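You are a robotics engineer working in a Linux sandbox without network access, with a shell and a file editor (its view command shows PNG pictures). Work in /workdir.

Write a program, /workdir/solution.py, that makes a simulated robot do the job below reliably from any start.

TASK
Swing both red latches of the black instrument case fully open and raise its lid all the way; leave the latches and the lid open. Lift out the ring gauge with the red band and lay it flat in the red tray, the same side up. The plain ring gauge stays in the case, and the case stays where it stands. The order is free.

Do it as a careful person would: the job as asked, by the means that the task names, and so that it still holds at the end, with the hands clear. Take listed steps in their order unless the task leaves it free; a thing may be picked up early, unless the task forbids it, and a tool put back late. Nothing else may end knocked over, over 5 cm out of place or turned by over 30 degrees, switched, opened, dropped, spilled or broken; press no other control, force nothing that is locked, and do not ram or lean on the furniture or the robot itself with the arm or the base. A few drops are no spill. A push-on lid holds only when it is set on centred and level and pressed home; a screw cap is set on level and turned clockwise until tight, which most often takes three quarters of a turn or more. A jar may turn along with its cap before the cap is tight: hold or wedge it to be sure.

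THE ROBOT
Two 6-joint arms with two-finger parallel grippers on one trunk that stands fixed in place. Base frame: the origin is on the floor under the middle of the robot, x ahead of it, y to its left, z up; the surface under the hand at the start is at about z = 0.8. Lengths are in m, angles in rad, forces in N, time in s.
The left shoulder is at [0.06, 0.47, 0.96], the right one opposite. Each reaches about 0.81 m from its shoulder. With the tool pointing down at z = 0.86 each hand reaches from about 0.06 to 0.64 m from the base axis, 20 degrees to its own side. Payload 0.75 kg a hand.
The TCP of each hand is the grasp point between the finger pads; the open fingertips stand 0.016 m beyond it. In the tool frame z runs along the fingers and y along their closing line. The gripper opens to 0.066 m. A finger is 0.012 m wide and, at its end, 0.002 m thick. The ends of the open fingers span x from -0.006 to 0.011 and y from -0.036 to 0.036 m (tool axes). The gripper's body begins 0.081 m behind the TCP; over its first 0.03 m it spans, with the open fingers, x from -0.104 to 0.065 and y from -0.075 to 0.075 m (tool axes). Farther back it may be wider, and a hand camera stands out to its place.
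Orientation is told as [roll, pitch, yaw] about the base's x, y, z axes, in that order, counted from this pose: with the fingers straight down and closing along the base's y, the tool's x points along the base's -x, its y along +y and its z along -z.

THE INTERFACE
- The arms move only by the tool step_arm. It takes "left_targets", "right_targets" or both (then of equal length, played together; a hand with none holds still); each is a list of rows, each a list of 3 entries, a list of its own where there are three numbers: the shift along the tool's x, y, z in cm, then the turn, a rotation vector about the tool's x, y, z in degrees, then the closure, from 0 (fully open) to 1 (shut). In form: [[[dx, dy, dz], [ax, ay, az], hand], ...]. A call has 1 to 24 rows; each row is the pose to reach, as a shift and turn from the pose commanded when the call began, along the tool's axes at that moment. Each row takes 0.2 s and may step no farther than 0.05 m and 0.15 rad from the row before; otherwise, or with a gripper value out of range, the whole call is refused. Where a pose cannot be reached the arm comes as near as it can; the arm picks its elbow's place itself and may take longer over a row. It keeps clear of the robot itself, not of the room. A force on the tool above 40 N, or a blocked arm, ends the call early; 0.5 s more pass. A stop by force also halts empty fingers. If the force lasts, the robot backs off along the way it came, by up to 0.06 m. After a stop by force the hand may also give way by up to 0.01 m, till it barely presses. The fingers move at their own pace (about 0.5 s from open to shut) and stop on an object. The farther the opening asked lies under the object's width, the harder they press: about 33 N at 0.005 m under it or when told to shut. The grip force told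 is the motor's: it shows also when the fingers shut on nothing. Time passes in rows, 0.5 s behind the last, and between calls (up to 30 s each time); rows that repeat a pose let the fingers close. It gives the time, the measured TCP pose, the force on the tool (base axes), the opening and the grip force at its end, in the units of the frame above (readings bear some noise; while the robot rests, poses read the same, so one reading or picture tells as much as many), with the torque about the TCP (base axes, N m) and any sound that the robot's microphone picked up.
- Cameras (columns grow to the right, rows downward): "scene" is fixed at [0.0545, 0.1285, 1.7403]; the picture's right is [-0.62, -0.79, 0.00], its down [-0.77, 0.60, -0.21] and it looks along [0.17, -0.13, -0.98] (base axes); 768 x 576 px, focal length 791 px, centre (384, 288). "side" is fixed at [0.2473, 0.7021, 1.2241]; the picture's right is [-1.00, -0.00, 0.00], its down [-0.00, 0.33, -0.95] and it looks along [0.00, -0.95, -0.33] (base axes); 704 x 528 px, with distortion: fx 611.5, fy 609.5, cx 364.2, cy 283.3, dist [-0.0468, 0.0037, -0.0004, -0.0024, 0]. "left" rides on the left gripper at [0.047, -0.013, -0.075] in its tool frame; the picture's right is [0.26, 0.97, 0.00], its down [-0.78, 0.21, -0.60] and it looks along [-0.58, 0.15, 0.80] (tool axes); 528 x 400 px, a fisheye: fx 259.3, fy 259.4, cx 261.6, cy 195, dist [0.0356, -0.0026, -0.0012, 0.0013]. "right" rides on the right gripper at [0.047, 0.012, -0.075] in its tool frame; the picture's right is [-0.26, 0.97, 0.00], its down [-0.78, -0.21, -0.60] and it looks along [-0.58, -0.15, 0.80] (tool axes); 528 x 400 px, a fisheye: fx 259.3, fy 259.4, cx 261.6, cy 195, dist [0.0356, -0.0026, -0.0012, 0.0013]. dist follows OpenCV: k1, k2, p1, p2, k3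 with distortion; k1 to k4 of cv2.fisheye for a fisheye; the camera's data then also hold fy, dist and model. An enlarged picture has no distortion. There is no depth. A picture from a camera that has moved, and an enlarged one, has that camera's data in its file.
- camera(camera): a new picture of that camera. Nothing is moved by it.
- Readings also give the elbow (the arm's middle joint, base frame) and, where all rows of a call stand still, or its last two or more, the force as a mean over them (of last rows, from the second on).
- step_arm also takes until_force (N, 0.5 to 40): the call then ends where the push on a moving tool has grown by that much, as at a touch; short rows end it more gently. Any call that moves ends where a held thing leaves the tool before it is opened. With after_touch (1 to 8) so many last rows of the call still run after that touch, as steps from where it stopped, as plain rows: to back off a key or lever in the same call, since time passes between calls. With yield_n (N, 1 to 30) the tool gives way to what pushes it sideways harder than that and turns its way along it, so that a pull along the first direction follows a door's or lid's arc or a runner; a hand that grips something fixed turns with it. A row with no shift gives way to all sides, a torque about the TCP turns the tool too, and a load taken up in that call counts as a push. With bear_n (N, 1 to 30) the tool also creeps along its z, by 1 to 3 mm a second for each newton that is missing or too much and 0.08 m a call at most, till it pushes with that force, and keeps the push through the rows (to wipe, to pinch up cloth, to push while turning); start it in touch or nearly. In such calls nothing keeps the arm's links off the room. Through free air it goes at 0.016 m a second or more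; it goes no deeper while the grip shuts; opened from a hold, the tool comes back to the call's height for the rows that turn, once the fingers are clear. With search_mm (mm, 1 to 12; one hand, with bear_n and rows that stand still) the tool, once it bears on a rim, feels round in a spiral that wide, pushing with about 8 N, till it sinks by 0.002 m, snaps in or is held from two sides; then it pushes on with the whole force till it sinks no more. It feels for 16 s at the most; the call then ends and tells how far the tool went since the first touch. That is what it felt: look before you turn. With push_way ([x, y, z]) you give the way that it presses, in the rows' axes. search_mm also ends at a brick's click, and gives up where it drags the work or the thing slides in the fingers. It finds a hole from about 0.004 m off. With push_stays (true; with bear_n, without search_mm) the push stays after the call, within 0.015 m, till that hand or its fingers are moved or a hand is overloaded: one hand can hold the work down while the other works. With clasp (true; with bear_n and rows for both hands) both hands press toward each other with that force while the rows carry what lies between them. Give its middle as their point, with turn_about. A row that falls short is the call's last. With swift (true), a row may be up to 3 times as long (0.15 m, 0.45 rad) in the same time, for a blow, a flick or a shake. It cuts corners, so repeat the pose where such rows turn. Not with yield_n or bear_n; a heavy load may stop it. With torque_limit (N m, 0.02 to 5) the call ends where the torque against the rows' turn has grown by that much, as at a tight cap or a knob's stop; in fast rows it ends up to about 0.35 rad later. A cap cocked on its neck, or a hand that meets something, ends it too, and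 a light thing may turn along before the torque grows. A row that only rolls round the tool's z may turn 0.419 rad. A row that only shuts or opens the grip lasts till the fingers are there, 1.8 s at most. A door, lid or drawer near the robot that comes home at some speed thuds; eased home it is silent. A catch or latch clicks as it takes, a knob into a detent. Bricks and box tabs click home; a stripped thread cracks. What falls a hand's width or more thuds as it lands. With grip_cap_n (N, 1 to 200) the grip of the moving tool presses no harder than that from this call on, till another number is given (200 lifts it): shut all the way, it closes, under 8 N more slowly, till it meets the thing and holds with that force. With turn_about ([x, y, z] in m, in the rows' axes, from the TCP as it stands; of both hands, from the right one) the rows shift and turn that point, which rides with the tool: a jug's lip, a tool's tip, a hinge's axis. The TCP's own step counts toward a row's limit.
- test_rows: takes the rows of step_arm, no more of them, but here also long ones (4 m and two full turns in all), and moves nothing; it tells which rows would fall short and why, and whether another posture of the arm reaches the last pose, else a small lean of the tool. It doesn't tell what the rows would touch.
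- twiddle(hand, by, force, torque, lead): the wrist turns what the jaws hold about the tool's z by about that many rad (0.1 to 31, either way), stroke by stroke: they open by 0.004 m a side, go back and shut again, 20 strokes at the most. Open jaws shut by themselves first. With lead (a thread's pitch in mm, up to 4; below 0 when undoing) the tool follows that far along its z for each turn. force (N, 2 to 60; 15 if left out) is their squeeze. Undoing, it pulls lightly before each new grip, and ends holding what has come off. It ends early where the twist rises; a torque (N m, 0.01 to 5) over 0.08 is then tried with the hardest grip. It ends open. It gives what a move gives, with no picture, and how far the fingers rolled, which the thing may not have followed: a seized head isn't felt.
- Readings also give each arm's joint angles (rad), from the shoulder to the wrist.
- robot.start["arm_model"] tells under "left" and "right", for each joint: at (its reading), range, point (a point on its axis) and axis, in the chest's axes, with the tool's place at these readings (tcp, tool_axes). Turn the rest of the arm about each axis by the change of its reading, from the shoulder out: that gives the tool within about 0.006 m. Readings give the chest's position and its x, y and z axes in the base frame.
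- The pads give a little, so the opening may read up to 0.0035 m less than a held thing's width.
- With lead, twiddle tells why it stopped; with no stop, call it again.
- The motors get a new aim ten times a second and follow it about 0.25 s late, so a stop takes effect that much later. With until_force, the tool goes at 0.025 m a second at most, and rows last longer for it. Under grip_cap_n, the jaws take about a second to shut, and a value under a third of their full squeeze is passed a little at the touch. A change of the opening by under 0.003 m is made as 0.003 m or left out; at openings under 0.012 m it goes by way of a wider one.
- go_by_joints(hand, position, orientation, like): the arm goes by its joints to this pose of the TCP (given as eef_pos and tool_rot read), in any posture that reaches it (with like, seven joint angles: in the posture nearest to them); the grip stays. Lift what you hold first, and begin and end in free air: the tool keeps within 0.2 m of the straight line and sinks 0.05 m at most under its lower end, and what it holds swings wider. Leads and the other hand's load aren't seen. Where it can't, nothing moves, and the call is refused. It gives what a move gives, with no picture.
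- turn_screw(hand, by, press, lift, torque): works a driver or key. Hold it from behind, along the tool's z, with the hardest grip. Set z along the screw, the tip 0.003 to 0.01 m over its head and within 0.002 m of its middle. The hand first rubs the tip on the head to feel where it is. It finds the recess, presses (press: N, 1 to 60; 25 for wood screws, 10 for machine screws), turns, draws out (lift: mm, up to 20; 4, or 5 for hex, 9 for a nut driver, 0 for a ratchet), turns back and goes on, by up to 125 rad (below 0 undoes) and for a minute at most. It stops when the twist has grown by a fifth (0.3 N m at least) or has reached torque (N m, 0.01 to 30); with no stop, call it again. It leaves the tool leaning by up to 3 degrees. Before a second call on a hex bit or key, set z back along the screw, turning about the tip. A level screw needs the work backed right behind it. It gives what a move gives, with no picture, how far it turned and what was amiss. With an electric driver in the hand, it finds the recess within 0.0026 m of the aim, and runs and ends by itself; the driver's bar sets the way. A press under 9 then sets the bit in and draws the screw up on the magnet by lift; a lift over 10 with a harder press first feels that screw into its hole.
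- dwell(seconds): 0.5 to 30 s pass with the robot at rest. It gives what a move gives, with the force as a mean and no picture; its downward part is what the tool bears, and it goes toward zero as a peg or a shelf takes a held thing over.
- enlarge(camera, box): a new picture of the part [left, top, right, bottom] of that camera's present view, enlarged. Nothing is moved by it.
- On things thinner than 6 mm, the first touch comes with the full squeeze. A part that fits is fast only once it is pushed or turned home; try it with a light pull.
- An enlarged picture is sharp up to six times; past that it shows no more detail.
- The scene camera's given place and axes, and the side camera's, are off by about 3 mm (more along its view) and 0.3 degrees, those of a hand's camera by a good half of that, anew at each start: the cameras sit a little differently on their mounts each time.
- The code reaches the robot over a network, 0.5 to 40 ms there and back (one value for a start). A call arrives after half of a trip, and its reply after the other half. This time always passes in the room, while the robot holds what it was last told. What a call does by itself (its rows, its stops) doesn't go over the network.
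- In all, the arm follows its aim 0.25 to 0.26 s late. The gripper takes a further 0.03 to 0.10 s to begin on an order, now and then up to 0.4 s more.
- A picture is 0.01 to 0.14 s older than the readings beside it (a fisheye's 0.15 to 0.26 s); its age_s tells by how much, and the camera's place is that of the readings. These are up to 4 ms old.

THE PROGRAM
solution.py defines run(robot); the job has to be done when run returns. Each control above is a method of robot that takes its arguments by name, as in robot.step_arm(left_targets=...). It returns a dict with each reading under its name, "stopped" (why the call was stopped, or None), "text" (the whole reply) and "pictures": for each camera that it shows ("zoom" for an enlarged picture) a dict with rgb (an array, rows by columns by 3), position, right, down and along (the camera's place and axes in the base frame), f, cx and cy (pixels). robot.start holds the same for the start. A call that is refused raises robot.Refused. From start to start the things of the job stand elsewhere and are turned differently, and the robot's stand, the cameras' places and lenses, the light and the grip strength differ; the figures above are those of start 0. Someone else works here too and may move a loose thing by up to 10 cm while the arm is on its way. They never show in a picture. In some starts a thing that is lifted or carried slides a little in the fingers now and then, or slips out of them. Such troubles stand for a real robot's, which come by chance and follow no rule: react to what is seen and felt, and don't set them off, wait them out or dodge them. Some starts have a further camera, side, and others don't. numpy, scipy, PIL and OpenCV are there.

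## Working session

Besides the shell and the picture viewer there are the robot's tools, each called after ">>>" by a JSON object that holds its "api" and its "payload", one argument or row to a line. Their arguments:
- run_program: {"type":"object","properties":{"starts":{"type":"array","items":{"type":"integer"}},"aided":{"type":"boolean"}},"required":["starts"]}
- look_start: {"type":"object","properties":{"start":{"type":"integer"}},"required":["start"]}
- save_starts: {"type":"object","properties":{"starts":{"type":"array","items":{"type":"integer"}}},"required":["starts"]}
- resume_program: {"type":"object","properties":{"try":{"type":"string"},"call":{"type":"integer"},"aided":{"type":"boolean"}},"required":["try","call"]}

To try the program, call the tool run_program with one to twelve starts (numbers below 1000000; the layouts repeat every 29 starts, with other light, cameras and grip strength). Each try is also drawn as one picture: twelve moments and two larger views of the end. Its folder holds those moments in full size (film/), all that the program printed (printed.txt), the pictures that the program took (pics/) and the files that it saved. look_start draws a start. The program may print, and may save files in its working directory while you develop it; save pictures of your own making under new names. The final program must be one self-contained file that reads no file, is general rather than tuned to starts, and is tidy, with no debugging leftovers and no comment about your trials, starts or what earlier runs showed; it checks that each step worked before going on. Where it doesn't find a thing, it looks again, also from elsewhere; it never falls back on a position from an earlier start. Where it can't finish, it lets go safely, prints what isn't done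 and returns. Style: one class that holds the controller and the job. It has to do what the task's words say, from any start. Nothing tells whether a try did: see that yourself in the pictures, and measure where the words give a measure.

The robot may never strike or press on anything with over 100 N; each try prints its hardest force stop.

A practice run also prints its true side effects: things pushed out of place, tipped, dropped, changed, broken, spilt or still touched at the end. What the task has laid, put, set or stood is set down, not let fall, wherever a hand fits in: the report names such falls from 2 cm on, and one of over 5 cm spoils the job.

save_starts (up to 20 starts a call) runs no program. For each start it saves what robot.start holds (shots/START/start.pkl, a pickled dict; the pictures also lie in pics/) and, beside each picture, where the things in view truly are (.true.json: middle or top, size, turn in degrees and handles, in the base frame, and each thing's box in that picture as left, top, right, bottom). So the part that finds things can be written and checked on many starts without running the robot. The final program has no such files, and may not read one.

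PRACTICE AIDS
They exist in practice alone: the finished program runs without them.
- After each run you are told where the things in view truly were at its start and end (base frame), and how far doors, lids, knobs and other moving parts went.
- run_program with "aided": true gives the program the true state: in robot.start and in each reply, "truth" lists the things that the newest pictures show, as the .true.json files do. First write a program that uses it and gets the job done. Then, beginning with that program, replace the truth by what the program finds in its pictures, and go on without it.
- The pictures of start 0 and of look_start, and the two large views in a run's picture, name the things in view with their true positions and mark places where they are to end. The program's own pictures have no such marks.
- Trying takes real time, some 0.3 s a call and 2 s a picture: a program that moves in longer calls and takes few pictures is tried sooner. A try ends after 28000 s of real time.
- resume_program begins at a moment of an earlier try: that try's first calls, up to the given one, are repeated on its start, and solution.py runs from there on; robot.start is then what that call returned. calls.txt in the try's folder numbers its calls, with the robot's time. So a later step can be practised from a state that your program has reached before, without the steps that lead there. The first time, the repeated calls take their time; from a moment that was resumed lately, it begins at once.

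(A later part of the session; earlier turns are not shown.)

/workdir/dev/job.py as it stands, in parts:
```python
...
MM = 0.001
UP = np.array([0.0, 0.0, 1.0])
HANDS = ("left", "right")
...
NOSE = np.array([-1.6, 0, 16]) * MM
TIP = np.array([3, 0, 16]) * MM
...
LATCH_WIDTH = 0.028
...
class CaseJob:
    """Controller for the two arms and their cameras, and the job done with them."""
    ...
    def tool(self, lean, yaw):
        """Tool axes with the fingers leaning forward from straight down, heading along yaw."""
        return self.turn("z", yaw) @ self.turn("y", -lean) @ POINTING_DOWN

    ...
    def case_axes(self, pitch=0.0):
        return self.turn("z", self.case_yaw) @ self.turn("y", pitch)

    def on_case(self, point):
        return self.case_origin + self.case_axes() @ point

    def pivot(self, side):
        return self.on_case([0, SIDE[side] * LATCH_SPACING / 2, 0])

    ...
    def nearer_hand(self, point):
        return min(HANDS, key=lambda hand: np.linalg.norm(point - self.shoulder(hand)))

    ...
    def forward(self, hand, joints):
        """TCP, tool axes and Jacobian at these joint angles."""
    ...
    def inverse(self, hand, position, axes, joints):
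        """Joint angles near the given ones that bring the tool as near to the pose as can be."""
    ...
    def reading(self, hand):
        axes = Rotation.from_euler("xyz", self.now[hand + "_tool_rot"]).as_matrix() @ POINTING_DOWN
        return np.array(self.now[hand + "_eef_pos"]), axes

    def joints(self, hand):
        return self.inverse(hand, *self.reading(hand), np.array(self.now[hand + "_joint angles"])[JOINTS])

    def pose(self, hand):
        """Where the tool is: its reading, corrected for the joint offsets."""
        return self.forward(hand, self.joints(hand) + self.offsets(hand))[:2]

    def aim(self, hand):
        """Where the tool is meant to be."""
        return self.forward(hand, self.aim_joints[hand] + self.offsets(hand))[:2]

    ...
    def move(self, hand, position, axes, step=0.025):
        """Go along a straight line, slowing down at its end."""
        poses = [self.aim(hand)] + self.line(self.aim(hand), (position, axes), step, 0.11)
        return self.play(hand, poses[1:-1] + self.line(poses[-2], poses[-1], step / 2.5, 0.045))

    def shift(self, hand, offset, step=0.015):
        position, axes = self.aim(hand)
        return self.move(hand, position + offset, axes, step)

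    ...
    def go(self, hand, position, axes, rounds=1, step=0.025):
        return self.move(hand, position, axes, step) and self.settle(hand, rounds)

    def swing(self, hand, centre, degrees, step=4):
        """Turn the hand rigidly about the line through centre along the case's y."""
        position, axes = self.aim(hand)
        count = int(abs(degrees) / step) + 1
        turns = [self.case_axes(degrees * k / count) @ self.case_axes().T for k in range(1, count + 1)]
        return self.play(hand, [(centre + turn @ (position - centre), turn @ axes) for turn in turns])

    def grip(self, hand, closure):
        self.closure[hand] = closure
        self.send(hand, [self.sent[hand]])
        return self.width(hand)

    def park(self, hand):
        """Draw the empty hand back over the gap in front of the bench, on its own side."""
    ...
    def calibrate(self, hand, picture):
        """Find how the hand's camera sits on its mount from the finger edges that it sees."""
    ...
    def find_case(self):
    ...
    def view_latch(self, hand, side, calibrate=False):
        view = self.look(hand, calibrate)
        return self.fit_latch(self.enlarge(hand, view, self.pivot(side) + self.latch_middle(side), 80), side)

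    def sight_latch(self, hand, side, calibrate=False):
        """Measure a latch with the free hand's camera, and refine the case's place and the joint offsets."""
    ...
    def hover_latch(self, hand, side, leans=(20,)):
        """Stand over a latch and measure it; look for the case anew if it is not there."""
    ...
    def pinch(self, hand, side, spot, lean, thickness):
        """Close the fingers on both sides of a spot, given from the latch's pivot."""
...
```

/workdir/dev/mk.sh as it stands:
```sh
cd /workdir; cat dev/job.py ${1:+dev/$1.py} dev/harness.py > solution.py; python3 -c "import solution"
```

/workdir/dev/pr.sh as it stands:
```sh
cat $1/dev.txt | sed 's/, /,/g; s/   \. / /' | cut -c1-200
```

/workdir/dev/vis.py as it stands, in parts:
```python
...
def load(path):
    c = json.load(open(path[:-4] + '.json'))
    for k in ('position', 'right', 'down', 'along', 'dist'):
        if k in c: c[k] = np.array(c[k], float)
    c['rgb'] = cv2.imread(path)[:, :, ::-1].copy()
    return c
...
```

View /tmp/s.jpg

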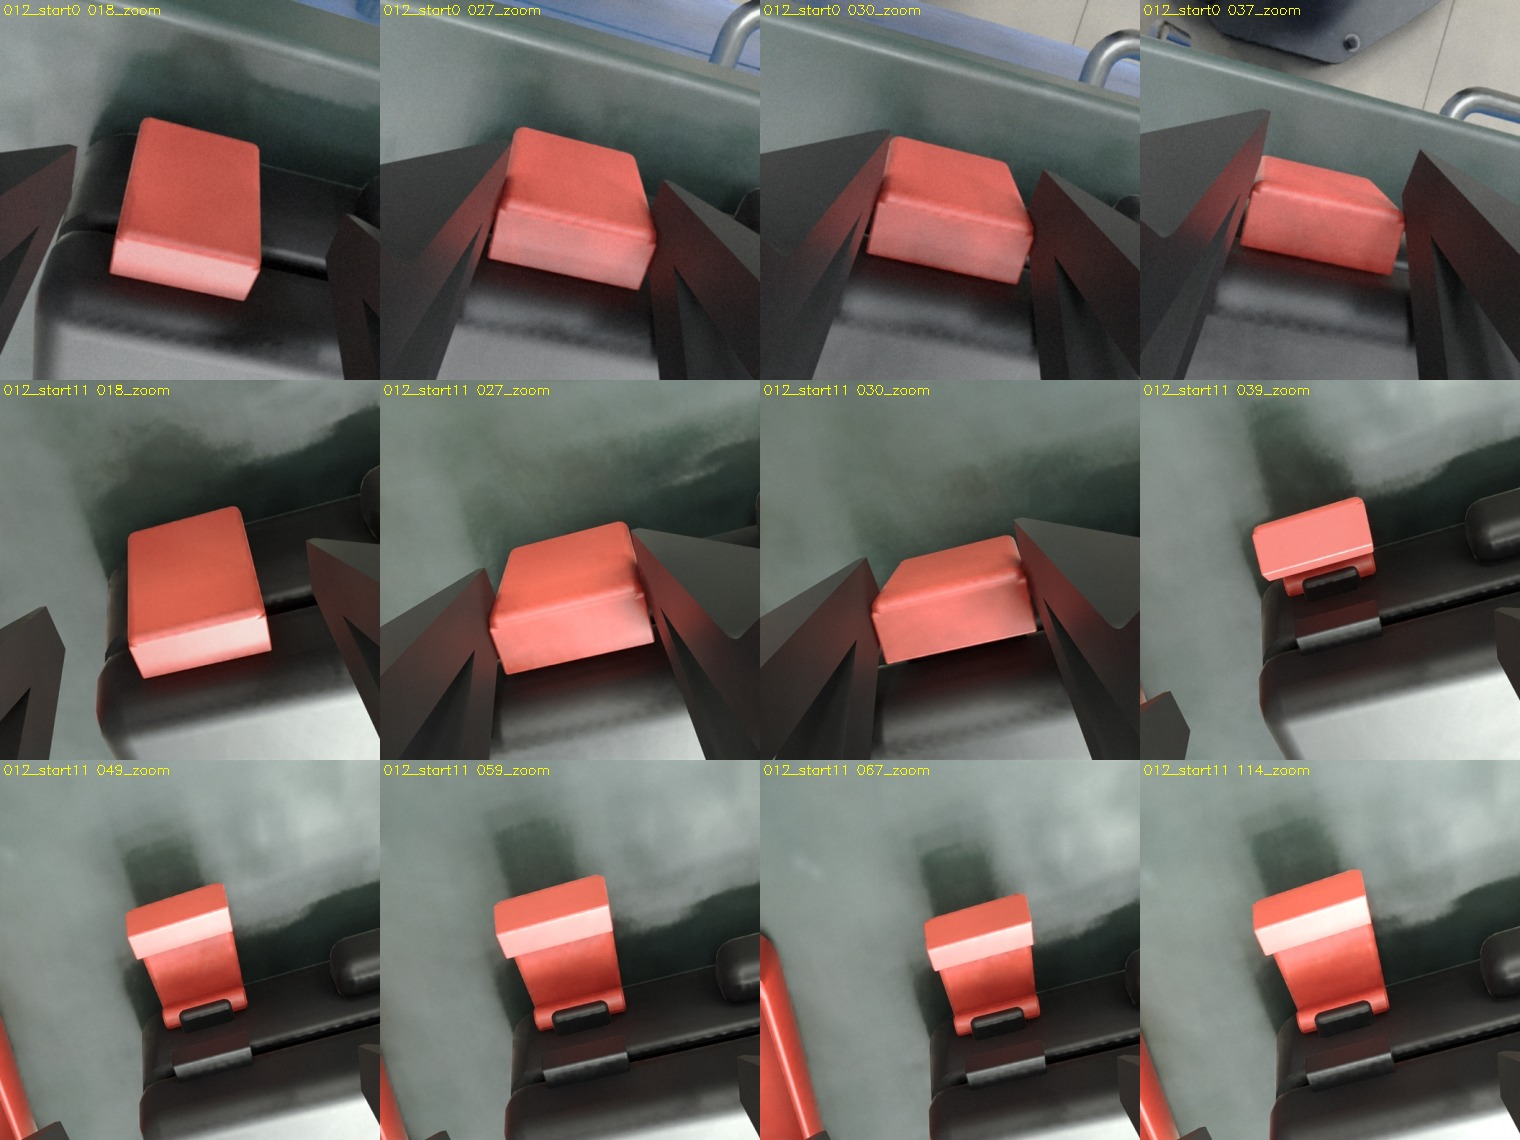

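```bash
cd /workdir && cat > /tmp/a.py <<'E'
import pickle,numpy as np,sys,json
for run,ns in (('runs/012_start0',range(19,35)),('runs/012_start11',range(19,29))):
    L=pickle.load(open(run+'/log.pkl','rb'))
    for e in L:
        if e['n'] in ns and e['name']=='step_arm':
            h='left' if 'left_targets' in e['kw'] else 'right'; r=e['r']
            print(e['n'],r[h+'_grip_force'],r[h+'_width'],r[h+'_force'],r[h+'_moment'],np.degrees(r[h+'_tool_rot']).round(1),e['T']['right case latch']['now'])
    print(L[5]['T']['right case latch'])
E
python3 /tmp/a.py; sh dev/pr.sh runs/012_start19 | grep -v '^[0-9]*  [lr] ' | cut -c1-170
```

```text
19 0.0 0.05 [-1.7, 5.3, -6.3] [-0.1, 0.08, 0.02] [ -1.  -12.6   1.6] 0.0
20 33.0 0.0277 [-1.4, 5.3, -2.4] [-0.1, -0.22, -0.06] [ -1.1 -12.6   1.4] -0.0
21 32.9 0.0277 [-14.2, 22.8, -1.8] [-0.38, -0.57, 0.18] [-1.2  4.5  1.3] 0.3
24 33.3 0.0277 [-14.5, 21.2, 0.2] [-0.09, -0.6, 0.28] [-1.3 10.4  1.2] 0.3
27 33.8 0.0277 [-17.9, 23.4, 0.4] [-0.46, -0.68, 0.4] [-1.3 16.2  1.3] 0.2
30 31.7 0.0272 [-14.1, 16.3, 2.7] [0.19, -0.4, 0.26] [-1.2 22.2  1.2] 0.2
33 0.0 0.0659 [-9.8, 9.9, 3.5] [-0.01, -0.06, 0.14] [-1.9 22.6  0.4] 0.0
34 0.1 0.0659 [-7.2, 9.0, -6.3] [-0.3, -0.09, 0.1] [-1.6 22.1  0.2] 0.0
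{'name': 'right case latch', 'centre': [0.291, 0.02, 0.836], 'handles': [[0.289, 0.02, 0.85]], 'moves': 'turns', 'axis': [0.0, -1.0, 0.0], 'pivot': [0.296, 0.02, 0.819], 'now': 0.0, 'shut_open': [0.0, 80.0]}
19 0.0 0.0501 [13.3, 15.2, -5.2] [0.32, -0.32, 0.11] [ -2.2 -15.8   1.7] 0.0
20 24.0 0.0276 [13.7, 16.5, 0.4] [-0.23, 0.16, -0.06] [ -2.2 -15.8   1.7] 0.1
21 23.7 0.0278 [-22.6, -21.5, 1.3] [-0.38, -0.8, -0.12] [-2.5  0.9  0.2] 2.4
24 23.9 0.0278 [-27.4, -24.4, -0.4] [-0.19, -0.77, -0.07] [-2.7  6.8  0. ] 6.3
27 24.7 0.0278 [13.6, 19.6, -2.5] [-0.16, 0.17, -0.21] [ -1.7 -34.2   2.6] 47.3
28 0.0 0.0658 [8.5, 10.2, -6.8] [0.39, 0.06, 0.17] [ -1.7 -34.4   2.5] 47.3
{'name': 'right case latch', 'centre': [0.449, -0.072, 0.836], 'handles': [[0.447, -0.072, 0.85]], 'moves': 'turns', 'axis': [0.0, -1.0, 0.0], 'pivot': [0.454, -0.072, 0.819], 'now': 0.0, 'shut_open': [0.0, 80.0]}
3 find_case -> None ([389.2,30.4,819.0],0.349) | L0(0,0,0) R0(0,0,0) lid-0.0
6 fit_latch right -> ([399.8,-72.2,826.4],[0.8,0.7,-2.3])  | L0(0,0,0) R0(0,0,0) lid-0.0
6 sight_latch right right -> True ([390.0,-64.8,819.0],[1.2,0.7,0.2,0.1,-0.6,-0.6],0.000) | L0(0,0,0) R0(0,0,0) lid-0.0
9 fit_latch right -> ([385.6,-77.0,812.3],[-4.3,0.2,-1.8])  | L0(0,0,0) R0(0,0,0) lid-0.0
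9 sight_latch right right -> True ([389.1,-65.1,819.2],[0.1,-0.0,-0.1,3.0,-2.1,-3.9],0.000) | L0(0,0,0) R0(0,0,0) lid-0.0
13 fit_latch right -> ([389.9,-64.6,818.4],[-85.3,-1187.4,-137.2])  | L0(0,0,0) R0(0,0,0) lid-0.0
13 sight_latch right right -> True ([389.8,-64.6,818.7],[0.1,-0.1,-0.1,2.9,-2.2,-3.9],0.000) | L0(0,0,0) R0(0,0,0) lid-0.0
18 pinch right right -> True  | L0(-1,-1,0) R0(0,-1,0) lid-0.0 ring[0.484,-0.031,0.814]t0
21 fit_latch right -> ([391.3,-64.8,818.6],[-0.5,5.4,0.2])  | L0(0,0,0) R6(2,0,0) lid-0.0 ring[0.485,-0.029,0.814]t0
24 fit_latch right -> None  | L0(2,0,0) R8(3,0,0) lid-0.0 ring[0.486,-0.029,0.814]t0
27 fit_latch right -> None  | L0(3,1,0) R10(4,1,0) lid-0.0 ring[0.488,-0.028,0.814]t0
30 fit_latch right -> None  | L0(4,2,0) R12(5,2,0) lid-0.0 ring[0.489,-0.027,0.814]t0
32 pull_latch right right -> None  | L0(4,2,0) R12(6,2,0) lid-0.0 ring[0.489,-0.027,0.814]t0
36 fit_latch right -> ([395.9,-63.4,818.9],[-0.1,12.0,0.1])  | L0(4,2,0) R12(6,2,0) lid-0.0 ring[0.489,-0.027,0.814]t0
36 sight_latch right right -> True ([395.5,-63.0,818.9],[0.2,-0.1,-0.1,3.0,-2.2,-3.9],12.024) | L0(4,2,0) R12(6,2,0) lid-0.0 ring[0.489,-0.027,0.814]t0
40 fit_latch right -> ([395.3,-62.5,818.2],[-0.2,11.9,-0.2])  | L0(4,2,0) R12(6,2,0) lid-0.0 ring[0.489,-0.027,0.814]t0
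40 sight_latch right right -> True ([395.4,-62.2,818.4],[0.2,-0.1,-0.1,3.0,-2.2,-3.9],11.931) | L0(4,2,0) R12(6,2,0) lid-0.0 ring[0.489,-0.027,0.814]t0
45 pinch right right -> True  | L0(4,2,0) R12(5,2,0) lid-0.0 ring[0.489,-0.027,0.814]t0
48 pull_latch right right -> None  | L0(4,2,0) R48(5,2,0) lid-0.0 ring[0.489,-0.027,0.814]t0
52 fit_latch right -> ([395.4,-61.8,818.9],[-0.1,48.7,-0.0])  | L0(4,2,0) R48(5,2,0) lid-0.0 ring[0.489,-0.027,0.814]t0
52 sight_latch right right -> True ([395.4,-61.7,819.0],[0.2,-0.1,-0.1,3.0,-2.2,-3.9],48.696) | L0(4,2,0) R48(5,2,0) lid-0.0 ring[0.489,-0.027,0.814]t0
55 press_latch right right -> None  | L0(4,2,0) R80(5,2,0) lid-0.0 ring[0.489,-0.027,0.814]t0
58 fit_latch right -> ([395.8,-61.4,818.7],[-0.2,81.3,-0.2])  | L0(4,2,0) R80(5,2,0) lid-0.0 ring[0.489,-0.027,0.814]t0
58 sight_latch right right -> True ([395.8,-61.2,818.8],[0.2,-0.1,-0.2,3.0,-2.2,-3.9],81.274) | L0(4,2,0) R80(5,2,0) lid-0.0 ring[0.489,-0.027,0.814]t0
64 fit_latch left -> ([389.3,123.2,814.1],[-2.3,-4.3,4.2])  | L0(4,2,0) R80(5,2,0) lid-0.0 ring[0.489,-0.027,0.814]t0
64 sight_latch left left -> True ([392.9,121.9,819.1],[0.8,0.0,0.3,-3.3,0.5,-1.0],0.000) | L0(4,2,0) R80(5,2,0) lid-0.0 ring[0.489,-0.027,0.814]t0
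68 fit_latch left -> ([390.0,121.3,818.9],[662.5,-933.1,407.8])  | L0(4,2,0) R80(5,2,0) lid-0.0 ring[0.489,-0.027,0.814]t0
68 sight_latch left left -> True ([394.6,120.8,819.2],[0.5,0.1,0.2,-3.4,-0.1,-1.4],0.000) | L0(4,2,0) R80(5,2,0) lid-0.0 ring[0.489,-0.027,0.814]t0
72 fit_latch left -> ([394.7,120.1,818.9],[-115.5,-978.8,214.6])  | L0(4,2,0) R80(5,2,0) lid-0.0 ring[0.489,-0.027,0.814]t0
72 sight_latch left left -> True ([394.9,120.2,819.0],[0.5,0.1,0.2,-3.5,-0.1,-1.5],0.000) | L0(4,2,0) R80(5,2,0) lid-0.0 ring[0.489,-0.027,0.814]t0
76 pinch left left -> True  | L0(4,2,0) R80(5,2,0) lid-0.0 ring[0.489,-0.027,0.814]t0
79 fit_latch left -> None  | L2(3,3,0) R80(4,3,0) lid-0.0 ring[0.488,-0.027,0.814]t0
82 fit_latch left -> None  | L5(4,2,0) R80(5,2,0) lid-0.0 ring[0.489,-0.027,0.814]t0
85 fit_latch left -> None  | L8(5,1,0) R80(6,2,0) lid-0.0 ring[0.49,-0.028,0.814]t0
88 fit_latch left -> None  | L10(6,1,0) R80(7,1,0) lid-0.0 ring[0.491,-0.029,0.814]t0
90 pull_latch left left -> None  | L10(6,1,0) R80(7,1,0) lid-0.0 ring[0.491,-0.029,0.814]t0
94 fit_latch left -> ([397.7,119.7,818.6],[0.1,9.7,0.0])  | L10(6,1,0) R80(7,1,0) lid-0.0 ring[0.491,-0.029,0.814]t0
94 sight_latch left left -> True ([397.7,119.6,818.7],[0.5,0.1,0.2,-3.5,-0.1,-1.5],9.712) | L10(6,1,0) R80(7,1,0) lid-0.0 ring[0.491,-0.029,0.814]t0
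98 fit_latch left -> ([397.7,119.8,818.4],[-0.0,9.6,0.1])  | L10(6,1,0) R80(7,1,0) lid-0.0 ring[0.491,-0.029,0.814]t0
98 sight_latch left left -> True ([397.6,119.9,818.5],[0.5,0.0,0.3,-3.5,-0.1,-1.5],9.584) | L10(6,1,0) R80(7,1,0) lid-0.0 ring[0.491,-0.029,0.814]t0
100 pinch left left -> True  | L10(6,1,0) R80(7,1,0) lid-0.0 ring[0.491,-0.029,0.814]t0
103 pull_latch left left -> None  | L48(6,1,0) R80(6,1,0) lid-0.0 ring[0.49,-0.028,0.814]t0
107 fit_latch left -> ([397.6,120.0,818.4],[0.1,49.4,-0.2])  | L48(6,1,0) R80(6,1,0) lid-0.0 ring[0.49,-0.028,0.814]t0
107 sight_latch left left -> True ([397.7,119.9,818.5],[0.5,0.0,0.3,-3.5,-0.1,-1.5],49.453) | L48(6,1,0) R80(6,1,0) lid-0.0 ring[0.49,-0.028,0.814]t0
110 press_latch left left -> None  | L80(6,1,0) R80(7,1,0) lid-0.0 ring[0.491,-0.029,0.814]t0
113 fit_latch left -> ([398.3,119.9,818.1],[-0.0,81.2,0.1])  | L80(6,1,0) R80(7,1,0) lid-0.0 ring[0.491,-0.029,0.814]t0
113 sight_latch left left -> True ([398.5,119.8,818.2],[0.5,0.0,0.2,-3.5,-0.1,-1.6],81.191) | L80(6,1,0) R80(7,1,0) lid-0.0 ring[0.491,-0.029,0.814]t0
116 fit_latch left -> ([398.6,119.2,818.3],[-0.0,80.9,-0.2])  | L80(6,1,0) R80(7,1,0) lid-0.0 ring[0.491,-0.029,0.814]t0
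116 sight_latch left left -> True ([398.8,119.2,818.4],[0.5,0.0,0.2,-3.5,-0.1,-1.6],80.887) | L80(6,1,0) R80(7,1,0) lid-0.0 ring[0.491,-0.029,0.814]t0
120 pinch left left -> True  | L80(6,2,0) R80(6,2,0) lid0.0 ring[0.49,-0.028,0.814]t0
123 lift_lid left left -> True  | L80(7,2,0) R80(6,2,0) lid37.8 ring[0.491,-0.029,0.814]t0
127 nose angle 96 95.3
129 nose angle 98 96.1
130 nose angle 100 97.6
131 nose angle 101.5 98.7
132 push_lid left -> None  | L80(-1,-16,0) R80(15,-15,0) lid100.0 ring[0.495,-0.038,0.814]t0
```

```bash
cd /workdir
cat > dev/e8.py <<'E'


def _run(self):
    say = self.robot.say
    for hand in HANDS:
        self.calibrate(hand, self.robot.start["pictures"][hand])
    self.find_case()
    self.hover_latch("left", "left", (45, 0))
    self.park("left")
    self.hover_latch("right", "right", (45, 0))
    axes = self.tool(25, -40)
    self.closure["left"] = 0.97
    spot = self.on_case([0.06, 0.08, 0.045]) - axes @ TIP
    self.go("left", spot + 0.08 * UP, axes)
    self.go("left", spot + 0.01 * UP, axes)
    self.move("left", spot - 0.018 * UP, axes, 0.008)
    say('F', self.now["left_force"])
    self.pinch("right", "right", np.array([1.0, 0, 25]) * MM, 14, LATCH_WIDTH)
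    for k in range(12):
        self.shift("right", np.array([-0.003, 0, 0]))
        say('F', self.now["right_force"], self.now["right_grip_force"], self.robot.T['right case latch']['now'])
        if self.robot.T['right case latch']['now'] > 8: break
    self.grip("right", 0)
CaseJob.run = _run
E
sh dev/mk.sh e8
```

```text
(no output)
```

>>> {"api": "run_program", "payload": {
  "starts": [0],
  "aided": true
}}

```text
start 0: the program ran to its end; ended at 57 s after 47 calls; force stops 0; side effects: extenso case lid is still touched; extenso case lid was not taken as far as it goes; picture: runs/013_start0/film.png
truly, at the start (base frame, m): left case latch middle [0.291, 0.204, 0.836], turned to 0.0 degrees (shut 0.0, open 80.0); right case latch middle [0.291, 0.02, 0.836], turned to 0.0 degrees (shut 0.0, open 80.0); instrument case lid middle [0.39, 0.112, 0.85], turned to -0.0 degrees (shut 0.0, open 100.0); scrap tray middle [0.379, -0.199, 0.812], turned -120.0 degrees; thread ring gauge middle [0.39, 0.162, 0.814], turned -88.0 degrees; instrument case middle [0.383, 0.112, 0.818], turned -90.0 degrees; projector lamp switch middle [0.485, -0.2, 0.86], turned to -0.0 degrees (shut 0.0, open 70.0); notching machine clamp lever middle [0.64, 0.285, 1.023], turned to 0.0 degrees (shut 0.0, open 70.0); plain impact blank middle [0.35, 0.405, 0.809], turned -86.0 degrees; plain impact blank middle [0.39, 0.405, 0.809], turned -87.0 degrees; plain impact blank middle [0.43, 0.405, 0.809], turned -88.0 degrees; projector focus dial middle [0.485, -0.28, 0.86], turned to -0.0 degrees (shut 0.0, open 200.0); notching ram middle [0.693, 0.23, 1.163], slid to 0.0 (shut 0.0, open 0.12); steel specimen tray middle [0.39, 0.45, 0.808], turned -90.0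 degrees; notched impact bar middle [0.35, 0.495, 0.809], turned -89.0 degrees; notched impact bar middle [0.39, 0.495, 0.809], turned -92.0 degrees
truly, at the end (base frame, m): left case latch middle [0.289, 0.2, 0.836], turned to 0.0 degrees (shut 0.0, open 80.0); right case latch middle [0.275, 0.017, 0.836], turned to 0.0 degrees (shut 0.0, open 80.0); instrument case lid middle [0.38, 0.101, 0.85], turned to -0.0 degrees (shut 0.0, open 100.0); scrap tray middle [0.379, -0.199, 0.812], turned -120.0 degrees; thread ring gauge middle [0.385, 0.151, 0.814], turned -92.0 degrees; instrument case middle [0.374, 0.101, 0.818], turned -94.0 degrees; plain impact blank middle [0.35, 0.405, 0.809], turned -86.0 degrees; middle window bench drawer middle [0.441, 0.15, 0.666], slid to 0.0 (shut 0.0, open 0.38); plain impact blank middle [0.39, 0.405, 0.809], turned -87.0 degrees; plain impact blank middle [0.43, 0.405, 0.809], turned -88.0 degrees; steel specimen tray middle [0.39, 0.45, 0.808], turned -90.0 degrees; projector lamp switch middle [0.485, -0.2, 0.86], turned to -0.0 degrees (shut 0.0, open 70.0); notching machine wheel middle [0.66, 0.104, 0.923], turned to 0.0 degrees (shut 0.0, open 720.0); notched impact bar middle [0.35, 0.495, 0.809], turned -89.0 degrees; notched impact bar middle [0.43, 0.495, 0.809], turned -94.0 degrees; notching machine clamp lever middle [0.64, 0.285, 1.023], turned to 0.0 degrees (shut 0.0, open 70.0)
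truly, parts that move: left case latch turns from 0 (shut) to 80 (open) degrees: 0 at the start, 0 to 0 on the way, 0 at the end; right case latch turns from 0 (shut) to 80 (open) degrees: 0 at the start, 0 to 0.2 on the way, 0 at the end; instrument case lid turns from 0 (shut) to 100 (open) degrees: -0 at the start, -0 to -0 on the way, -0 at the end; projector lamp switch turns from 0 (shut) to 70 (open) degrees: -0 at the start, -0 to -0 on the way, -0 at the end; notching machine clamp lever turns from 0 (shut) to 70 (open) degrees: 0 at the start, 0 to 0 on the way, 0 at the end; projector focus dial turns from 0 (shut) to 200 (open) degrees: -0 at the start, -0 to -0 on the way, -0 at the end; notching ram slides from 0 (shut) to 120 (open) mm: 0 at the start, 0 to 0 on the way, 0 at the end; cooling bath temperature dial turns from 0 (shut) to 120 (open) degrees: -0 at the start, -0 to -0 on the way, -0 at the end
```

```bash
cd /workdir && sh dev/pr.sh runs/013_start0 | tail -42 | cut -c1-130
```

```text
20 sight_latch right right -> True ([299.6,23.1,818.8],[-1.0,0.0,-0.6,3.8,-1.2,1.6],0.000) | L0(0,0,0) R0(0,0,0) lid-0.0
21  l 15 [352,199,957] e [2.3,-0.5,2.5] w 0.0019 L0(0,0,0) R0(0,0,0) lid-0.0
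22  l 2 [355,197,960] e [-0.4,1.8,-0.7] w 0.0019 L0(0,0,0) R0(0,0,0) lid-0.0
23  l 6 [352,198,890] e [2.8,-0.1,-0.2] w 0.0019 L0(0,0,0) R0(0,0,0) lid-0.0
24  l 2 [354,200,888] e [0.2,-1.7,1.7] w 0.0019 L0(0,0,0) R0(0,0,0) lid-0.0
25  l 7 [361,194,881] e [-5.9,4.3,-18.9] w 0.0019 L0(0,0,0) R0(0,0,0) lid-0.0
25 F [-5.8,6.3,31.8]
26  r 5 [287,23,871] e [0.4,-0.3,2.0] w 0.05 L0(0,0,0) R0(0,0,0) lid-0.0
27  r 2 [287,22,870] e [0.1,1.2,2.5] w 0.05 L0(1,0,0) R0(0,0,0) lid-0.0
29 fit_latch right -> ([300.7,23.8,818.2],[-497.3,-1232.8,421.2])  | L0(1,0,0) R0(0,0,0) lid-0.0
29 sight_latch right right -> True ([300.6,23.5,818.5],[-1.0,-0.1,-0.4,3.7,-1.4,1.7],0.000) | L0(1,0,0) R0(0,0,0) lid-0.0
30  r 4 [297,25,861] e [-0.4,-1.7,-2.2] w 0.05 L0(1,0,0) R0(0,0,0) lid-0.0
31  r 2 [296,23,857] e [0.3,0.0,2.1] w 0.05 L0(1,0,0) R0(0,0,0) lid-0.0
32  r 2 [296,23,856] e [-0.1,0.5,2.4] w 0.05 L0(1,0,0) R0(0,0,0) lid-0.0
33  r 2 [296,23,857] e [0.0,0.4,1.3] w 0.05 L0(1,0,0) R0(0,0,0) lid-0.0
34  r 2 [296,23,857] e [-0.1,0.3,1.2] w 0.0276 L0(1,-1,0) R-0(1,-1,0) lid-0.0
34 pinch right right -> True  | L0(1,-1,0) R-0(1,-1,0) lid-0.0
35  r 2 [296,23,857] e [-2.9,0.5,1.2] w 0.0277 L0(1,-1,0) R0(1,-1,0) lid-0.0
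35 F [12.8,26.8,-0.9] 33.0 0.2
36  r 2 [296,23,857] e [-5.8,0.5,1.2] w 0.0277 L0(1,-1,0) R0(1,-1,0) lid-0.0
36 F [13.8,26.1,-0.8] 33.0 0.2
37  r 2 [295,22,857] e [-8.1,1.3,1.3] w 0.0277 L0(1,-2,0) R0(0,-2,0) lid-0.0
37 F [15.9,29.5,0.5] 33.3 0.2
38  r 2 [293,21,857] e [-9.3,2.2,1.2] w 0.0277 L0(0,-3,0) R0(-2,-3,0) lid-0.0
38 F [16.8,30.9,-1.0] 32.7 0.2
39  r 2 [293,21,857] e [-11.9,2.3,1.2] w 0.0277 L0(0,-3,0) R0(-2,-3,0) lid-0.0
39 F [16.4,28.2,-1.7] 33.2 0.2
40  r 2 [290,21,857] e [-12.0,2.4,1.2] w 0.0276 L0(0,-3,0) R0(-5,-3,0) lid-0.0
40 F [18.9,30.7,-1.1] 33.1 0.2
41  r 2 [288,21,857] e [-13.1,2.7,1.2] w 0.0276 L0(0,-3,0) R0(-6,-3,0) lid-0.0
41 F [17.5,29.6,-1.5] 33.3 0.2
42  r 2 [287,20,858] e [-14.3,2.9,1.0] w 0.0274 L0(-1,-4,0) R0(-8,-3,0) lid-0.0
42 F [18.8,31.9,-2.2] 32.7 0.2
43  r 2 [284,20,857] e [-14.5,3.1,1.2] w 0.0274 L0(-1,-4,0) R0(-11,-4,0) lid-0.0
43 F [19.2,32.9,-1.4] 32.8 0.2
44  r 2 [281,20,857] e [-14.6,3.1,1.3] w 0.0274 L0(-2,-4,0) R0(-14,-4,0) lid-0.0
44 F [20.1,32.7,-2.7] 33.4 0.2
45  r 2 [279,20,858] e [-15.7,3.0,1.0] w 0.0276 L0(-2,-4,0) R0(-15,-4,0) lid-0.0
45 F [20.4,33.5,-3.2] 33.0 0.2
46  r 2 [278,21,858] e [-17.9,2.8,1.0] w 0.0276 L0(-2,-4,0) R0(-16,-4,0) lid-0.0
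46 F [19.6,31.3,-1.5] 32.9 0.2
47  r 2 [259,24,858] e [1.1,-0.6,0.3] w 0.0655 L0(-2,-4,0) R0(-16,-4,0) lid-0.0
```

```bash
cd /workdir && cat > dev/torq.py <<'E'
import pickle,numpy as np,sys
sys.path.insert(0,'dev'); import job
from scipy.spatial.transform import Rotation as Ro
run=sys.argv[1]; a,b=int(sys.argv[2]),int(sys.argv[3]); s=int(run.split('start')[1])%29
class R: start=pickle.load(open(f'shots/{s}/start.pkl','rb'))
J=job.CaseJob(R); L=pickle.load(open(run+'/log.pkl','rb'))
sent=dict(J.sent); np.set_printoptions(suppress=True,linewidth=200)
for e in L:
    if e['name']!='step_arm': continue
    h='left' if 'left_targets' in e['kw'] else 'right'; r=e['r']; row=e['kw'][h+'_targets'][-1]
    p,F=sent[h]; sent[h]=(p+F@np.array(row[0])/100, F@Ro.from_rotvec(row[1],degrees=True).as_matrix())
    J.now=r; q=J.joints(h)
    if r['stopped']: sent[h]=J.reading(h)
    if a<=e['n']<=b:
        qc=J.inverse(h,*sent[h],q); Jac=J.forward(h,q)[2]; tau=-Jac.T@np.r_[r[h+'_force'],r[h+'_moment']]
        print(e['n'],h[0],'dq',np.degrees(qc-q).round(2),'tau',tau.round(2),[e['T'][k+' case latch']['now'] for k in('left','right')])
E
python3 dev/torq.py runs/013_start0 21 47; python3 dev/torq.py runs/012_start0 16 34;  python3 dev/torq.py runs/012_start11 16 29
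```

```text
21 l dq [ 0.36  0.71 -1.11 -0.23  0.21  0.01] tau [ 0.47 -1.18 -5.8   0.15 -3.34 -0.01] [0.0, 0.0]
22 l dq [ 0.35  0.59 -0.79 -0.51  0.28  0.35] tau [-0.21 -1.35 -5.65  0.   -2.72  0.03] [0.0, 0.0]
23 l dq [ 0.1   0.89  0.35 -0.17 -0.49  0.36] tau [ 0.09  2.87  3.02 -0.02  0.74 -0.04] [0.0, 0.0]
24 l dq [-0.13  0.72  0.25  0.39 -0.51 -0.48] tau [-0.38  1.88  1.22 -0.11 -0.02 -0.02] [0.0, 0.0]
25 l dq [-0.13  3.03  1.09  0.41 -0.68 -0.46] tau [ 0.28 11.65  6.45  0.04  0.84 -0.04] [0.0, 0.0]
26 r dq [ 0.14 -1.77  0.69 -0.15 -0.32  0.21] tau [-0.44 -0.78  2.63  0.01  2.67 -0.02] [0.0, 0.0]
27 r dq [ 0.1  -1.85  0.4   0.11 -0.23  0.21] tau [-1.08  0.27  4.91  0.16  3.83 -0.01] [0.0, 0.0]
30 r dq [-0.17  0.74 -0.17  0.08 -0.52 -0.4 ] tau [ 0.54 -0.1  -3.19 -0.21 -2.97 -0.02] [0.0, 0.0]
31 r dq [-0.23  0.45  0.76  0.25 -0.56 -0.28] tau [-0.06  2.46  1.77  0.26  0.18  0.01] [0.0, 0.0]
32 r dq [-0.18 -1.97  0.8   0.22 -0.59 -0.03] tau [-1.81  0.36  5.65  0.08  4.39  0.03] [0.0, 0.0]
33 r dq [-0.19 -1.94  0.54  0.29 -0.34 -0.31] tau [-1.42 -0.11  5.21  0.22  4.19 -0.01] [0.0, 0.0]
34 r dq [-0.07 -1.83  0.42 -0.03 -0.12  0.04] tau [-1.19  0.35  2.78  0.2   2.16  0.  ] [0.0, -0.0]
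35 r dq [ 0.33 -1.98  0.59  0.47 -0.08  0.  ] tau [0.05 1.92 7.66 0.92 5.15 0.03] [0.0, 0.2]
36 r dq [ 0.58 -2.2   0.96  0.55 -0.18  0.14] tau [0.68 1.95 7.61 1.16 5.07 0.04] [0.0, 0.2]
37 r dq [ 0.77 -2.09  0.72  0.82  0.15  0.03] tau [ 1.02  2.9   9.01  1.57  5.63 -0.  ] [0.0, 0.2]
38 r dq [ 0.9  -1.97  0.49  0.91  0.31 -0.41] tau [ 1.28  2.27  9.09  1.57  5.9  -0.11] [0.0, 0.2]
39 r dq [ 1.15 -2.13  0.78  0.94  0.24 -0.21] tau [ 1.57  1.97  8.46  1.51  5.74 -0.08] [0.0, 0.2]
40 r dq [ 1.15 -2.06  0.63  1.01  0.38 -0.76] tau [ 2.54  2.36  9.34  1.89  6.   -0.24] [0.0, 0.2]
41 r dq [ 1.24 -2.09  0.65  1.11  0.4  -1.11] tau [ 2.16  2.15  8.96  1.7   5.86 -0.28] [0.0, 0.2]
42 r dq [ 1.4  -2.15  0.84  1.01  0.22 -1.27] tau [ 2.43  1.83  9.33  1.82  6.13 -0.33] [0.0, 0.2]
43 r dq [ 1.4  -2.09  0.66  1.12  0.4  -1.47] tau [ 2.5   2.44  9.98  1.87  6.39 -0.37] [0.0, 0.2]
44 r dq [ 1.43 -2.08  0.63  1.11  0.45 -1.5 ] tau [ 3.11  1.82  9.7   2.02  6.4  -0.41] [0.0, 0.2]
45 r dq [ 1.52 -2.05  0.61  1.19  0.57 -1.46] tau [ 3.11  1.52  9.72  2.21  6.44 -0.34] [0.0, 0.2]
46 r dq [ 1.74 -2.22  0.92  1.16  0.48 -1.2 ] tau [ 3.15  2.39  9.72  2.21  6.21 -0.33] [0.0, 0.2]
47 r dq [-0.09 -1.63  0.12  0.44  0.24 -0.33] tau [-0.5  -1.45  2.11  0.1   2.65 -0.01] [0.0, 0.0]
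16 l dq [-0.08  0.47 -0.6   0.13 -0.19 -0.02] tau [-0.05 -0.94 -5.85 -0.56 -4.09 -0.05] [0.0, 0.0]
17 l dq [ 0.16  0.17 -0.2   0.44 -0.07 -0.15] tau [ 0.84 -0.89 -4.37 -0.14 -2.78 -0.02] [0.0, 0.0]
18 l dq [ 0.   -1.6   0.55  0.3  -0.11 -0.38] tau [-1.02  1.52  5.63  0.28  3.33  0.06] [0.0, 0.0]
19 l dq [ 0.12 -1.74 -0.12  0.36 -0.22 -0.39] tau [ 0.47 -3.68 -3.56 -0.35 -1.13 -0.04] [0.0, 0.0]
20 l dq [ 0.12 -1.69 -0.15  0.33 -0.15 -0.2 ] tau [ 0.52 -1.59 -2.27  0.12 -0.96  0.04] [0.0, -0.0]
21 l dq [-0.25  0.33 -0.42  0.35 -0.15 -0.59] tau [-1.02 -2.96 -8.04  0.12 -4.73 -0.14] [0.0, 0.3]
24 l dq [-0.33  0.47 -0.5   0.33 -0.06 -0.72] tau [-1.43 -2.02 -7.08  0.31 -4.67 -0.24] [0.0, 0.3]
27 l dq [-0.42  0.41 -0.26  0.43 -0.16 -1.09] tau [-2.34 -1.87 -7.38  0.13 -4.98 -0.24] [0.0, 0.2]
30 l dq [-0.47  0.28  0.25  0.37 -0.51 -1.36] tau [-2.39 -0.59 -4.93  0.09 -4.12 -0.3 ] [0.0, 0.2]
33 l dq [-0.38  0.14  0.47 -0.18 -0.56 -0.54] tau [-2.05  0.52 -2.7  -0.44 -2.74 -0.12] [0.0, 0.0]
34 l dq [-0.14 -1.73  0.26  0.29 -0.31  0.08] tau [-0.98 -3.76 -4.12  0.3  -1.69  0.02] [0.0, 0.0]
16 r dq [-0.14  0.83 -0.86 -0.49  0.17 -0.11] tau [ 0.48 -1.45 -5.68 -0.55 -4.28 -0.1 ] [0.0, 0.0]
17 r dq [-0.2   0.47 -0.19 -0.27 -0.05 -0.03] tau [ 0.47 -2.13 -6.38 -0.44 -4.11  0.03] [0.0, 0.0]
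18 r dq [-0.1  -1.93  0.61 -0.42 -0.14  0.3 ] tau [-0.88 -0.34  4.29 -0.02  3.93  0.01] [0.0, 0.0]
19 r dq [ 0.08 -2.06  0.71 -0.2  -0.22  0.08] tau [-0.71 -0.34  4.68  0.26  4.28  0.01] [0.0, 0.0]
20 r dq [ 0.07 -1.91  0.4  -0.18 -0.07  0.02] tau [-0.88  2.18  6.09  0.36  3.94  0.01] [0.0, 0.1]
21 r dq [-0.32  0.62 -0.61  0.12 -0.   -0.52] tau [-0.47 -2.26 -7.09  0.54 -5.95 -0.16] [0.0, 2.4]
24 r dq [-0.42  0.64 -0.61  0.17  0.04 -0.24] tau [-1.32 -3.66 -7.85  0.34 -6.84 -0.13] [0.0, 6.3]
27 r dq [ 0.12 -2.1   0.69 -0.81 -0.15  0.61] tau [-1.45  1.18  6.73  0.97  3.83 -0.08] [0.0, 47.3]
28 r dq [ 0.05 -1.92  0.63 -0.56 -0.31  0.33] tau [-0.46 -1.85  2.42  0.19  2.51 -0.08] [0.0, 47.3]
29 r dq [ 0.06 -1.6   0.14  0.19  0.42 -0.48] tau [-1.41 -1.55  4.04  0.57  3.56  0.04] [0.0, 47.3]
```

```bash
cd /workdir
cat > dev/e8.py <<'E'


def _run(self):
    say = self.robot.say
    for hand in HANDS:
        self.calibrate(hand, self.robot.start["pictures"][hand])
    self.find_case()
    side = "right"; hand = self.nearer_hand(self.pivot(side))
    self.hover_latch(hand, side, (45, 0))
    axes = self.tool(24, self.case_yaw)
    self.closure[hand] = 0.38
    self.go(hand, self.pivot(side) + self.case_axes() @ [-0.006, 0, 0.036] - axes @ NOSE, axes)
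    self.sight_latch(hand, side)
    self.go(hand, self.pivot(side) + self.case_axes() @ [-0.001, 0, 0.014] - axes @ NOSE, axes, 0, 0.01)
    self.go(hand, self.pivot(side) + self.case_axes() @ [0.002, 0, 0.006] - axes @ NOSE, axes, 2, 0.01)
    self.grip(hand, 1.0)
    for k in range(8):
        self.swing(hand, self.pivot(side) + [0.002, 0, 0.003], -4)
        p, a = self.pose(hand)
        say('nose', np.round((p + a @ NOSE - self.pivot(side)) * 1000, 1), np.degrees(np.arcsin(a[0, 2])).round(1), self.robot.T['right case latch']['now'])
        if k in (0, 3, 7): self.view_latch(hand, side)
    self.grip(hand, 0.38)
    self.shift(hand, -0.04 * self.aim(hand)[1][:, 2])
CaseJob.run = _run
E
sh dev/mk.sh e8
```

```text
(no output)
```

>>> {"api": "run_program", "payload": {
  "starts": [0],
  "aided": true
}}

```text
start 0: the program ran to its end; ended at 38 s after 36 calls; force stops 0; side effects: extenso case lid was not taken as far as it goes; picture: runs/014_start0/film.png
truly, at the start (base frame, m): left case latch middle [0.291, 0.204, 0.836], turned to 0.0 degrees (shut 0.0, open 80.0); right case latch middle [0.291, 0.02, 0.836], turned to 0.0 degrees (shut 0.0, open 80.0); instrument case lid middle [0.39, 0.112, 0.85], turned to -0.0 degrees (shut 0.0, open 100.0); scrap tray middle [0.379, -0.199, 0.812], turned -120.0 degrees; thread ring gauge middle [0.39, 0.162, 0.814], turned -88.0 degrees; instrument case middle [0.383, 0.112, 0.818], turned -90.0 degrees; projector lamp switch middle [0.485, -0.2, 0.86], turned to -0.0 degrees (shut 0.0, open 70.0); notching machine clamp lever middle [0.64, 0.285, 1.023], turned to 0.0 degrees (shut 0.0, open 70.0); plain impact blank middle [0.35, 0.405, 0.809], turned -86.0 degrees; plain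 impact blank middle [0.39, 0.405, 0.809], turned -87.0 degrees; plain impact blank middle [0.43, 0.405, 0.809], turned -88.0 degrees; projector focus dial middle [0.485, -0.28, 0.86], turned to -0.0 degrees (shut 0.0, open 200.0); notching ram middle [0.693, 0.23, 1.163], slid to 0.0 (shut 0.0, open 0.12); steel specimen tray middle [0.39, 0.45, 0.808], turned -90.0 degrees; notched impact bar middle [0.35, 0.495, 0.809], turned -89.0 degrees; notched impact bar middle [0.39, 0.495, 0.809], turned -92.0 degrees
truly, at the end (base frame, m): left case latch middle [0.291, 0.204, 0.836], turned to 0.0 degrees (shut 0.0, open 80.0); right case latch middle [0.291, 0.02, 0.836], turned to 0.0 degrees (shut 0.0, open 80.0); instrument case lid middle [0.39, 0.112, 0.85], turned to -0.0 degrees (shut 0.0, open 100.0); scrap tray middle [0.379, -0.199, 0.812], turned -120.0 degrees; instrument case middle [0.383, 0.112, 0.818], turned -90.0 degrees; thread ring gauge middle [0.39, 0.162, 0.814], turned -88.0 degrees; middle window bench drawer middle [0.441, 0.15, 0.666], slid to 0.0 (shut 0.0, open 0.38); projector lamp switch middle [0.485, -0.2, 0.86], turned to -0.0 degrees (shut 0.0, open 70.0); test order middle [0.41, -0.5, 0.8], its own corners [[0.298, -0.437, 0.801], [0.313, -0.585, 0.8], [0.522, -0.563, 0.8], [0.507, -0.415, 0.8]], 100% lying open; projector focus dial middle [0.485, -0.28, 0.86], turned to -0.0 degrees (shut 0.0, open 200.0); plain impact blank middle [0.35, 0.405, 0.809], turned -86.0 degrees; plain impact blank middle [0.39, 0.405, 0.809], turned -87.0 degrees; notching machine wheel middle [0.66, 0.104, 0.923], turned to 0.0 degrees (shut 0.0, open 720.0); plain impact blank middle [0.43, 0.405, 0.809], turned -88.0 degrees
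truly, parts that move: left case latch turns from 0 (shut) to 80 (open) degrees: 0 at the start, 0 to 0 on the way, 0 at the end; right case latch turns from 0 (shut) to 80 (open) degrees: 0 at the start, 0 to 0.2 on the way, 0 at the end; instrument case lid turns from 0 (shut) to 100 (open) degrees: -0 at the start, -0 to -0 on the way, -0 at the end; projector lamp switch turns from 0 (shut) to 70 (open) degrees: -0 at the start, -0 to -0 on the way, -0 at the end; notching machine clamp lever turns from 0 (shut) to 70 (open) degrees: 0 at the start, 0 to 0 on the way, 0 at the end; projector focus dial turns from 0 (shut) to 200 (open) degrees: -0 at the start, -0 to -0 on the way, -0 at the end; notching ram slides from 0 (shut) to 120 (open) mm: 0 at the start, 0 to 0 on the way, 0 at the end; cooling bath temperature dial turns from 0 (shut) to 120 (open) degrees: -0 at the start, -0 to -0 on the way, -0 at the end
```

```bash
cd /workdir && sh dev/pr.sh runs/014_start0 | tail -32 | cut -c1-130; python3 dev/torq.py runs/014_start0 16 47 | cut -c1-50
```

```text
11 fit_latch right -> ([295.1,24.3,816.8],[755.7,-388.2,46.7])  | L0(0,0,0) R0(0,0,0) lid-0.0
11 sight_latch left right -> True ([295.0,22.2,818.7],[0.4,0.5,-0.4,-2.0,0.5,-0.3],0.000) | L0(0,0,0) R0(0,0,0) lid-0.0
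12  l 7 [283,23,866] e [-2.0,-1.3,2.9] w 0.041 L0(0,0,0) R0(0,0,0) lid-0.0
13  l 2 [280,24,862] e [1.1,-1.5,6.4] w 0.041 L0(0,0,0) R0(0,0,0) lid-0.0
15 fit_latch right -> ([295.2,22.0,818.7],[-0.0,-2.1,-0.1])  | L0(0,0,0) R0(0,0,0) lid-0.0
15 sight_latch left right -> True ([295.7,22.3,818.8],[0.4,0.4,-0.3,-2.2,0.5,-0.3],0.000) | L0(0,0,0) R0(0,0,0) lid-0.0
16  l 5 [287,23,849] e [-0.7,-0.6,-2.6] w 0.041 L0(0,0,0) R0(0,0,0) lid-0.0
17  l 4 [290,24,839] e [-0.2,-1.4,-0.6] w 0.041 L0(0,0,0) R0(0,0,0) lid-0.0
18  l 2 [292,22,841] e [-1.9,0.7,-2.5] w 0.041 L0(0,0,0) R0(0,0,0) lid-0.0
19  l 2 [290,22,840] e [-0.3,0.7,-1.3] w 0.041 L0(0,0,0) R0(0,0,0) lid-0.0
20  l 2 [290,22,840] e [-0.2,0.6,-1.2] w 0.0274 L0(0,0,0) R0(0,0,0) lid-0.0
21  l 3 [290,21,840] e [-1.1,0.9,-1.4] w 0.0276 L0(0,0,0) R0(0,0,0) lid-0.0
21 nose [ 2.9 -0.8  7.4] 28.1 0.1
23 fit_latch right -> ([295.8,21.6,818.5],[0.3,-1.7,0.7])  | L0(0,0,0) R0(0,0,0) lid-0.0
24  l 3 [288,21,839] e [-1.0,0.9,-1.8] w 0.0276 L0(0,0,0) R0(0,0,0) lid-0.0
24 nose [ 2.6 -0.9  7.8] 32.2 0.1
25  l 3 [288,21,839] e [-1.1,0.8,-2.7] w 0.0276 L0(0,0,0) R0(0,0,0) lid-0.0
25 nose [ 2.5 -0.9  8.6] 36.1 0.1
26  l 3 [287,21,839] e [-1.2,0.9,-3.1] w 0.0276 L0(0,0,0) R0(0,0,0) lid-0.0
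26 nose [ 2.4 -0.9  9. ] 40.2 0.1
28 fit_latch right -> ([295.0,21.5,819.0],[-0.1,-1.9,0.5])  | L0(0,0,0) R0(0,0,0) lid-0.0
29  l 3 [286,21,839] e [-1.5,0.9,-3.7] w 0.0276 L0(0,0,0) R0(0,0,0) lid-0.0
29 nose [ 2.5 -0.9  9.6] 44.1 0.1
30  l 3 [285,21,839] e [-1.5,0.8,-4.5] w 0.0276 L0(0,0,0) R0(0,0,0) lid-0.0
30 nose [ 2.4 -0.8 10.3] 48.3 0.1
31  l 3 [284,22,838] e [-1.6,0.7,-5.2] w 0.0276 L0(0,0,0) R0(0,0,0) lid-0.0
31 nose [ 2.2 -0.7 10.9] 52.2 0.2
32  l 3 [284,22,838] e [-2.2,0.7,-6.1] w 0.0276 L0(0,0,0) R0(0,0,0) lid-0.0
32 nose [ 2.2 -0.7 10.9] 53.0 0.2
34 fit_latch right -> ([294.4,21.3,818.9],[-0.1,-2.3,-2.3])  | L0(0,0,0) R0(0,0,0) lid-0.0
35  l 2 [284,22,838] e [-2.3,0.4,-6.4] w 0.0407 L0(0,0,0) R0(0,0,0) lid-0.0
36  l 6 [251,25,852] e [-2.0,-2.3,2.8] w 0.0407 L0(0,0,0) R0(0,0,0) lid-0.0
16 l dq [-0.04  0.36  0.42  0.18 -0.29  0.38] tau 
17 l dq [-0.09  0.13  0.38  0.25 -0.43  0.33] tau 
18 l dq [ 0.03  0.23 -0.33  0.52  0.13 -0.08] tau 
19 l dq [ 0.23  0.22  0.68  0.56 -0.04 -0.21] tau 
20 l dq [ 0.21  0.19  0.7   0.56 -0.11 -0.12] tau 
21 l dq [ 0.32  0.1   0.94  0.13 -0.84  0.1 ] tau 
24 l dq [ 0.29  0.31  0.57  0.41 -0.43  0.16] tau 
25 l dq [0.34 0.39 0.66 0.24 0.03 0.1 ] tau [ 0.27
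26 l dq [ 0.31  0.35  0.8   0.24 -0.2   0.12] tau 
29 l dq [0.4  0.57 0.56 0.28 0.14 0.15] tau [ 0.41
30 l dq [ 0.34  0.56  0.65  0.35 -0.14  0.11] tau 
31 l dq [ 0.4   0.74  0.54  0.28 -0.02  0.25] tau 
32 l dq [ 1.3   1.93  0.73 -2.97  1.91  3.49] tau 
35 l dq [ 1.32  2.01  0.66 -2.98  1.91  3.54] tau 
36 l dq [ 1.35 -0.82  0.94 -2.93  1.43  3.24] tau 
```

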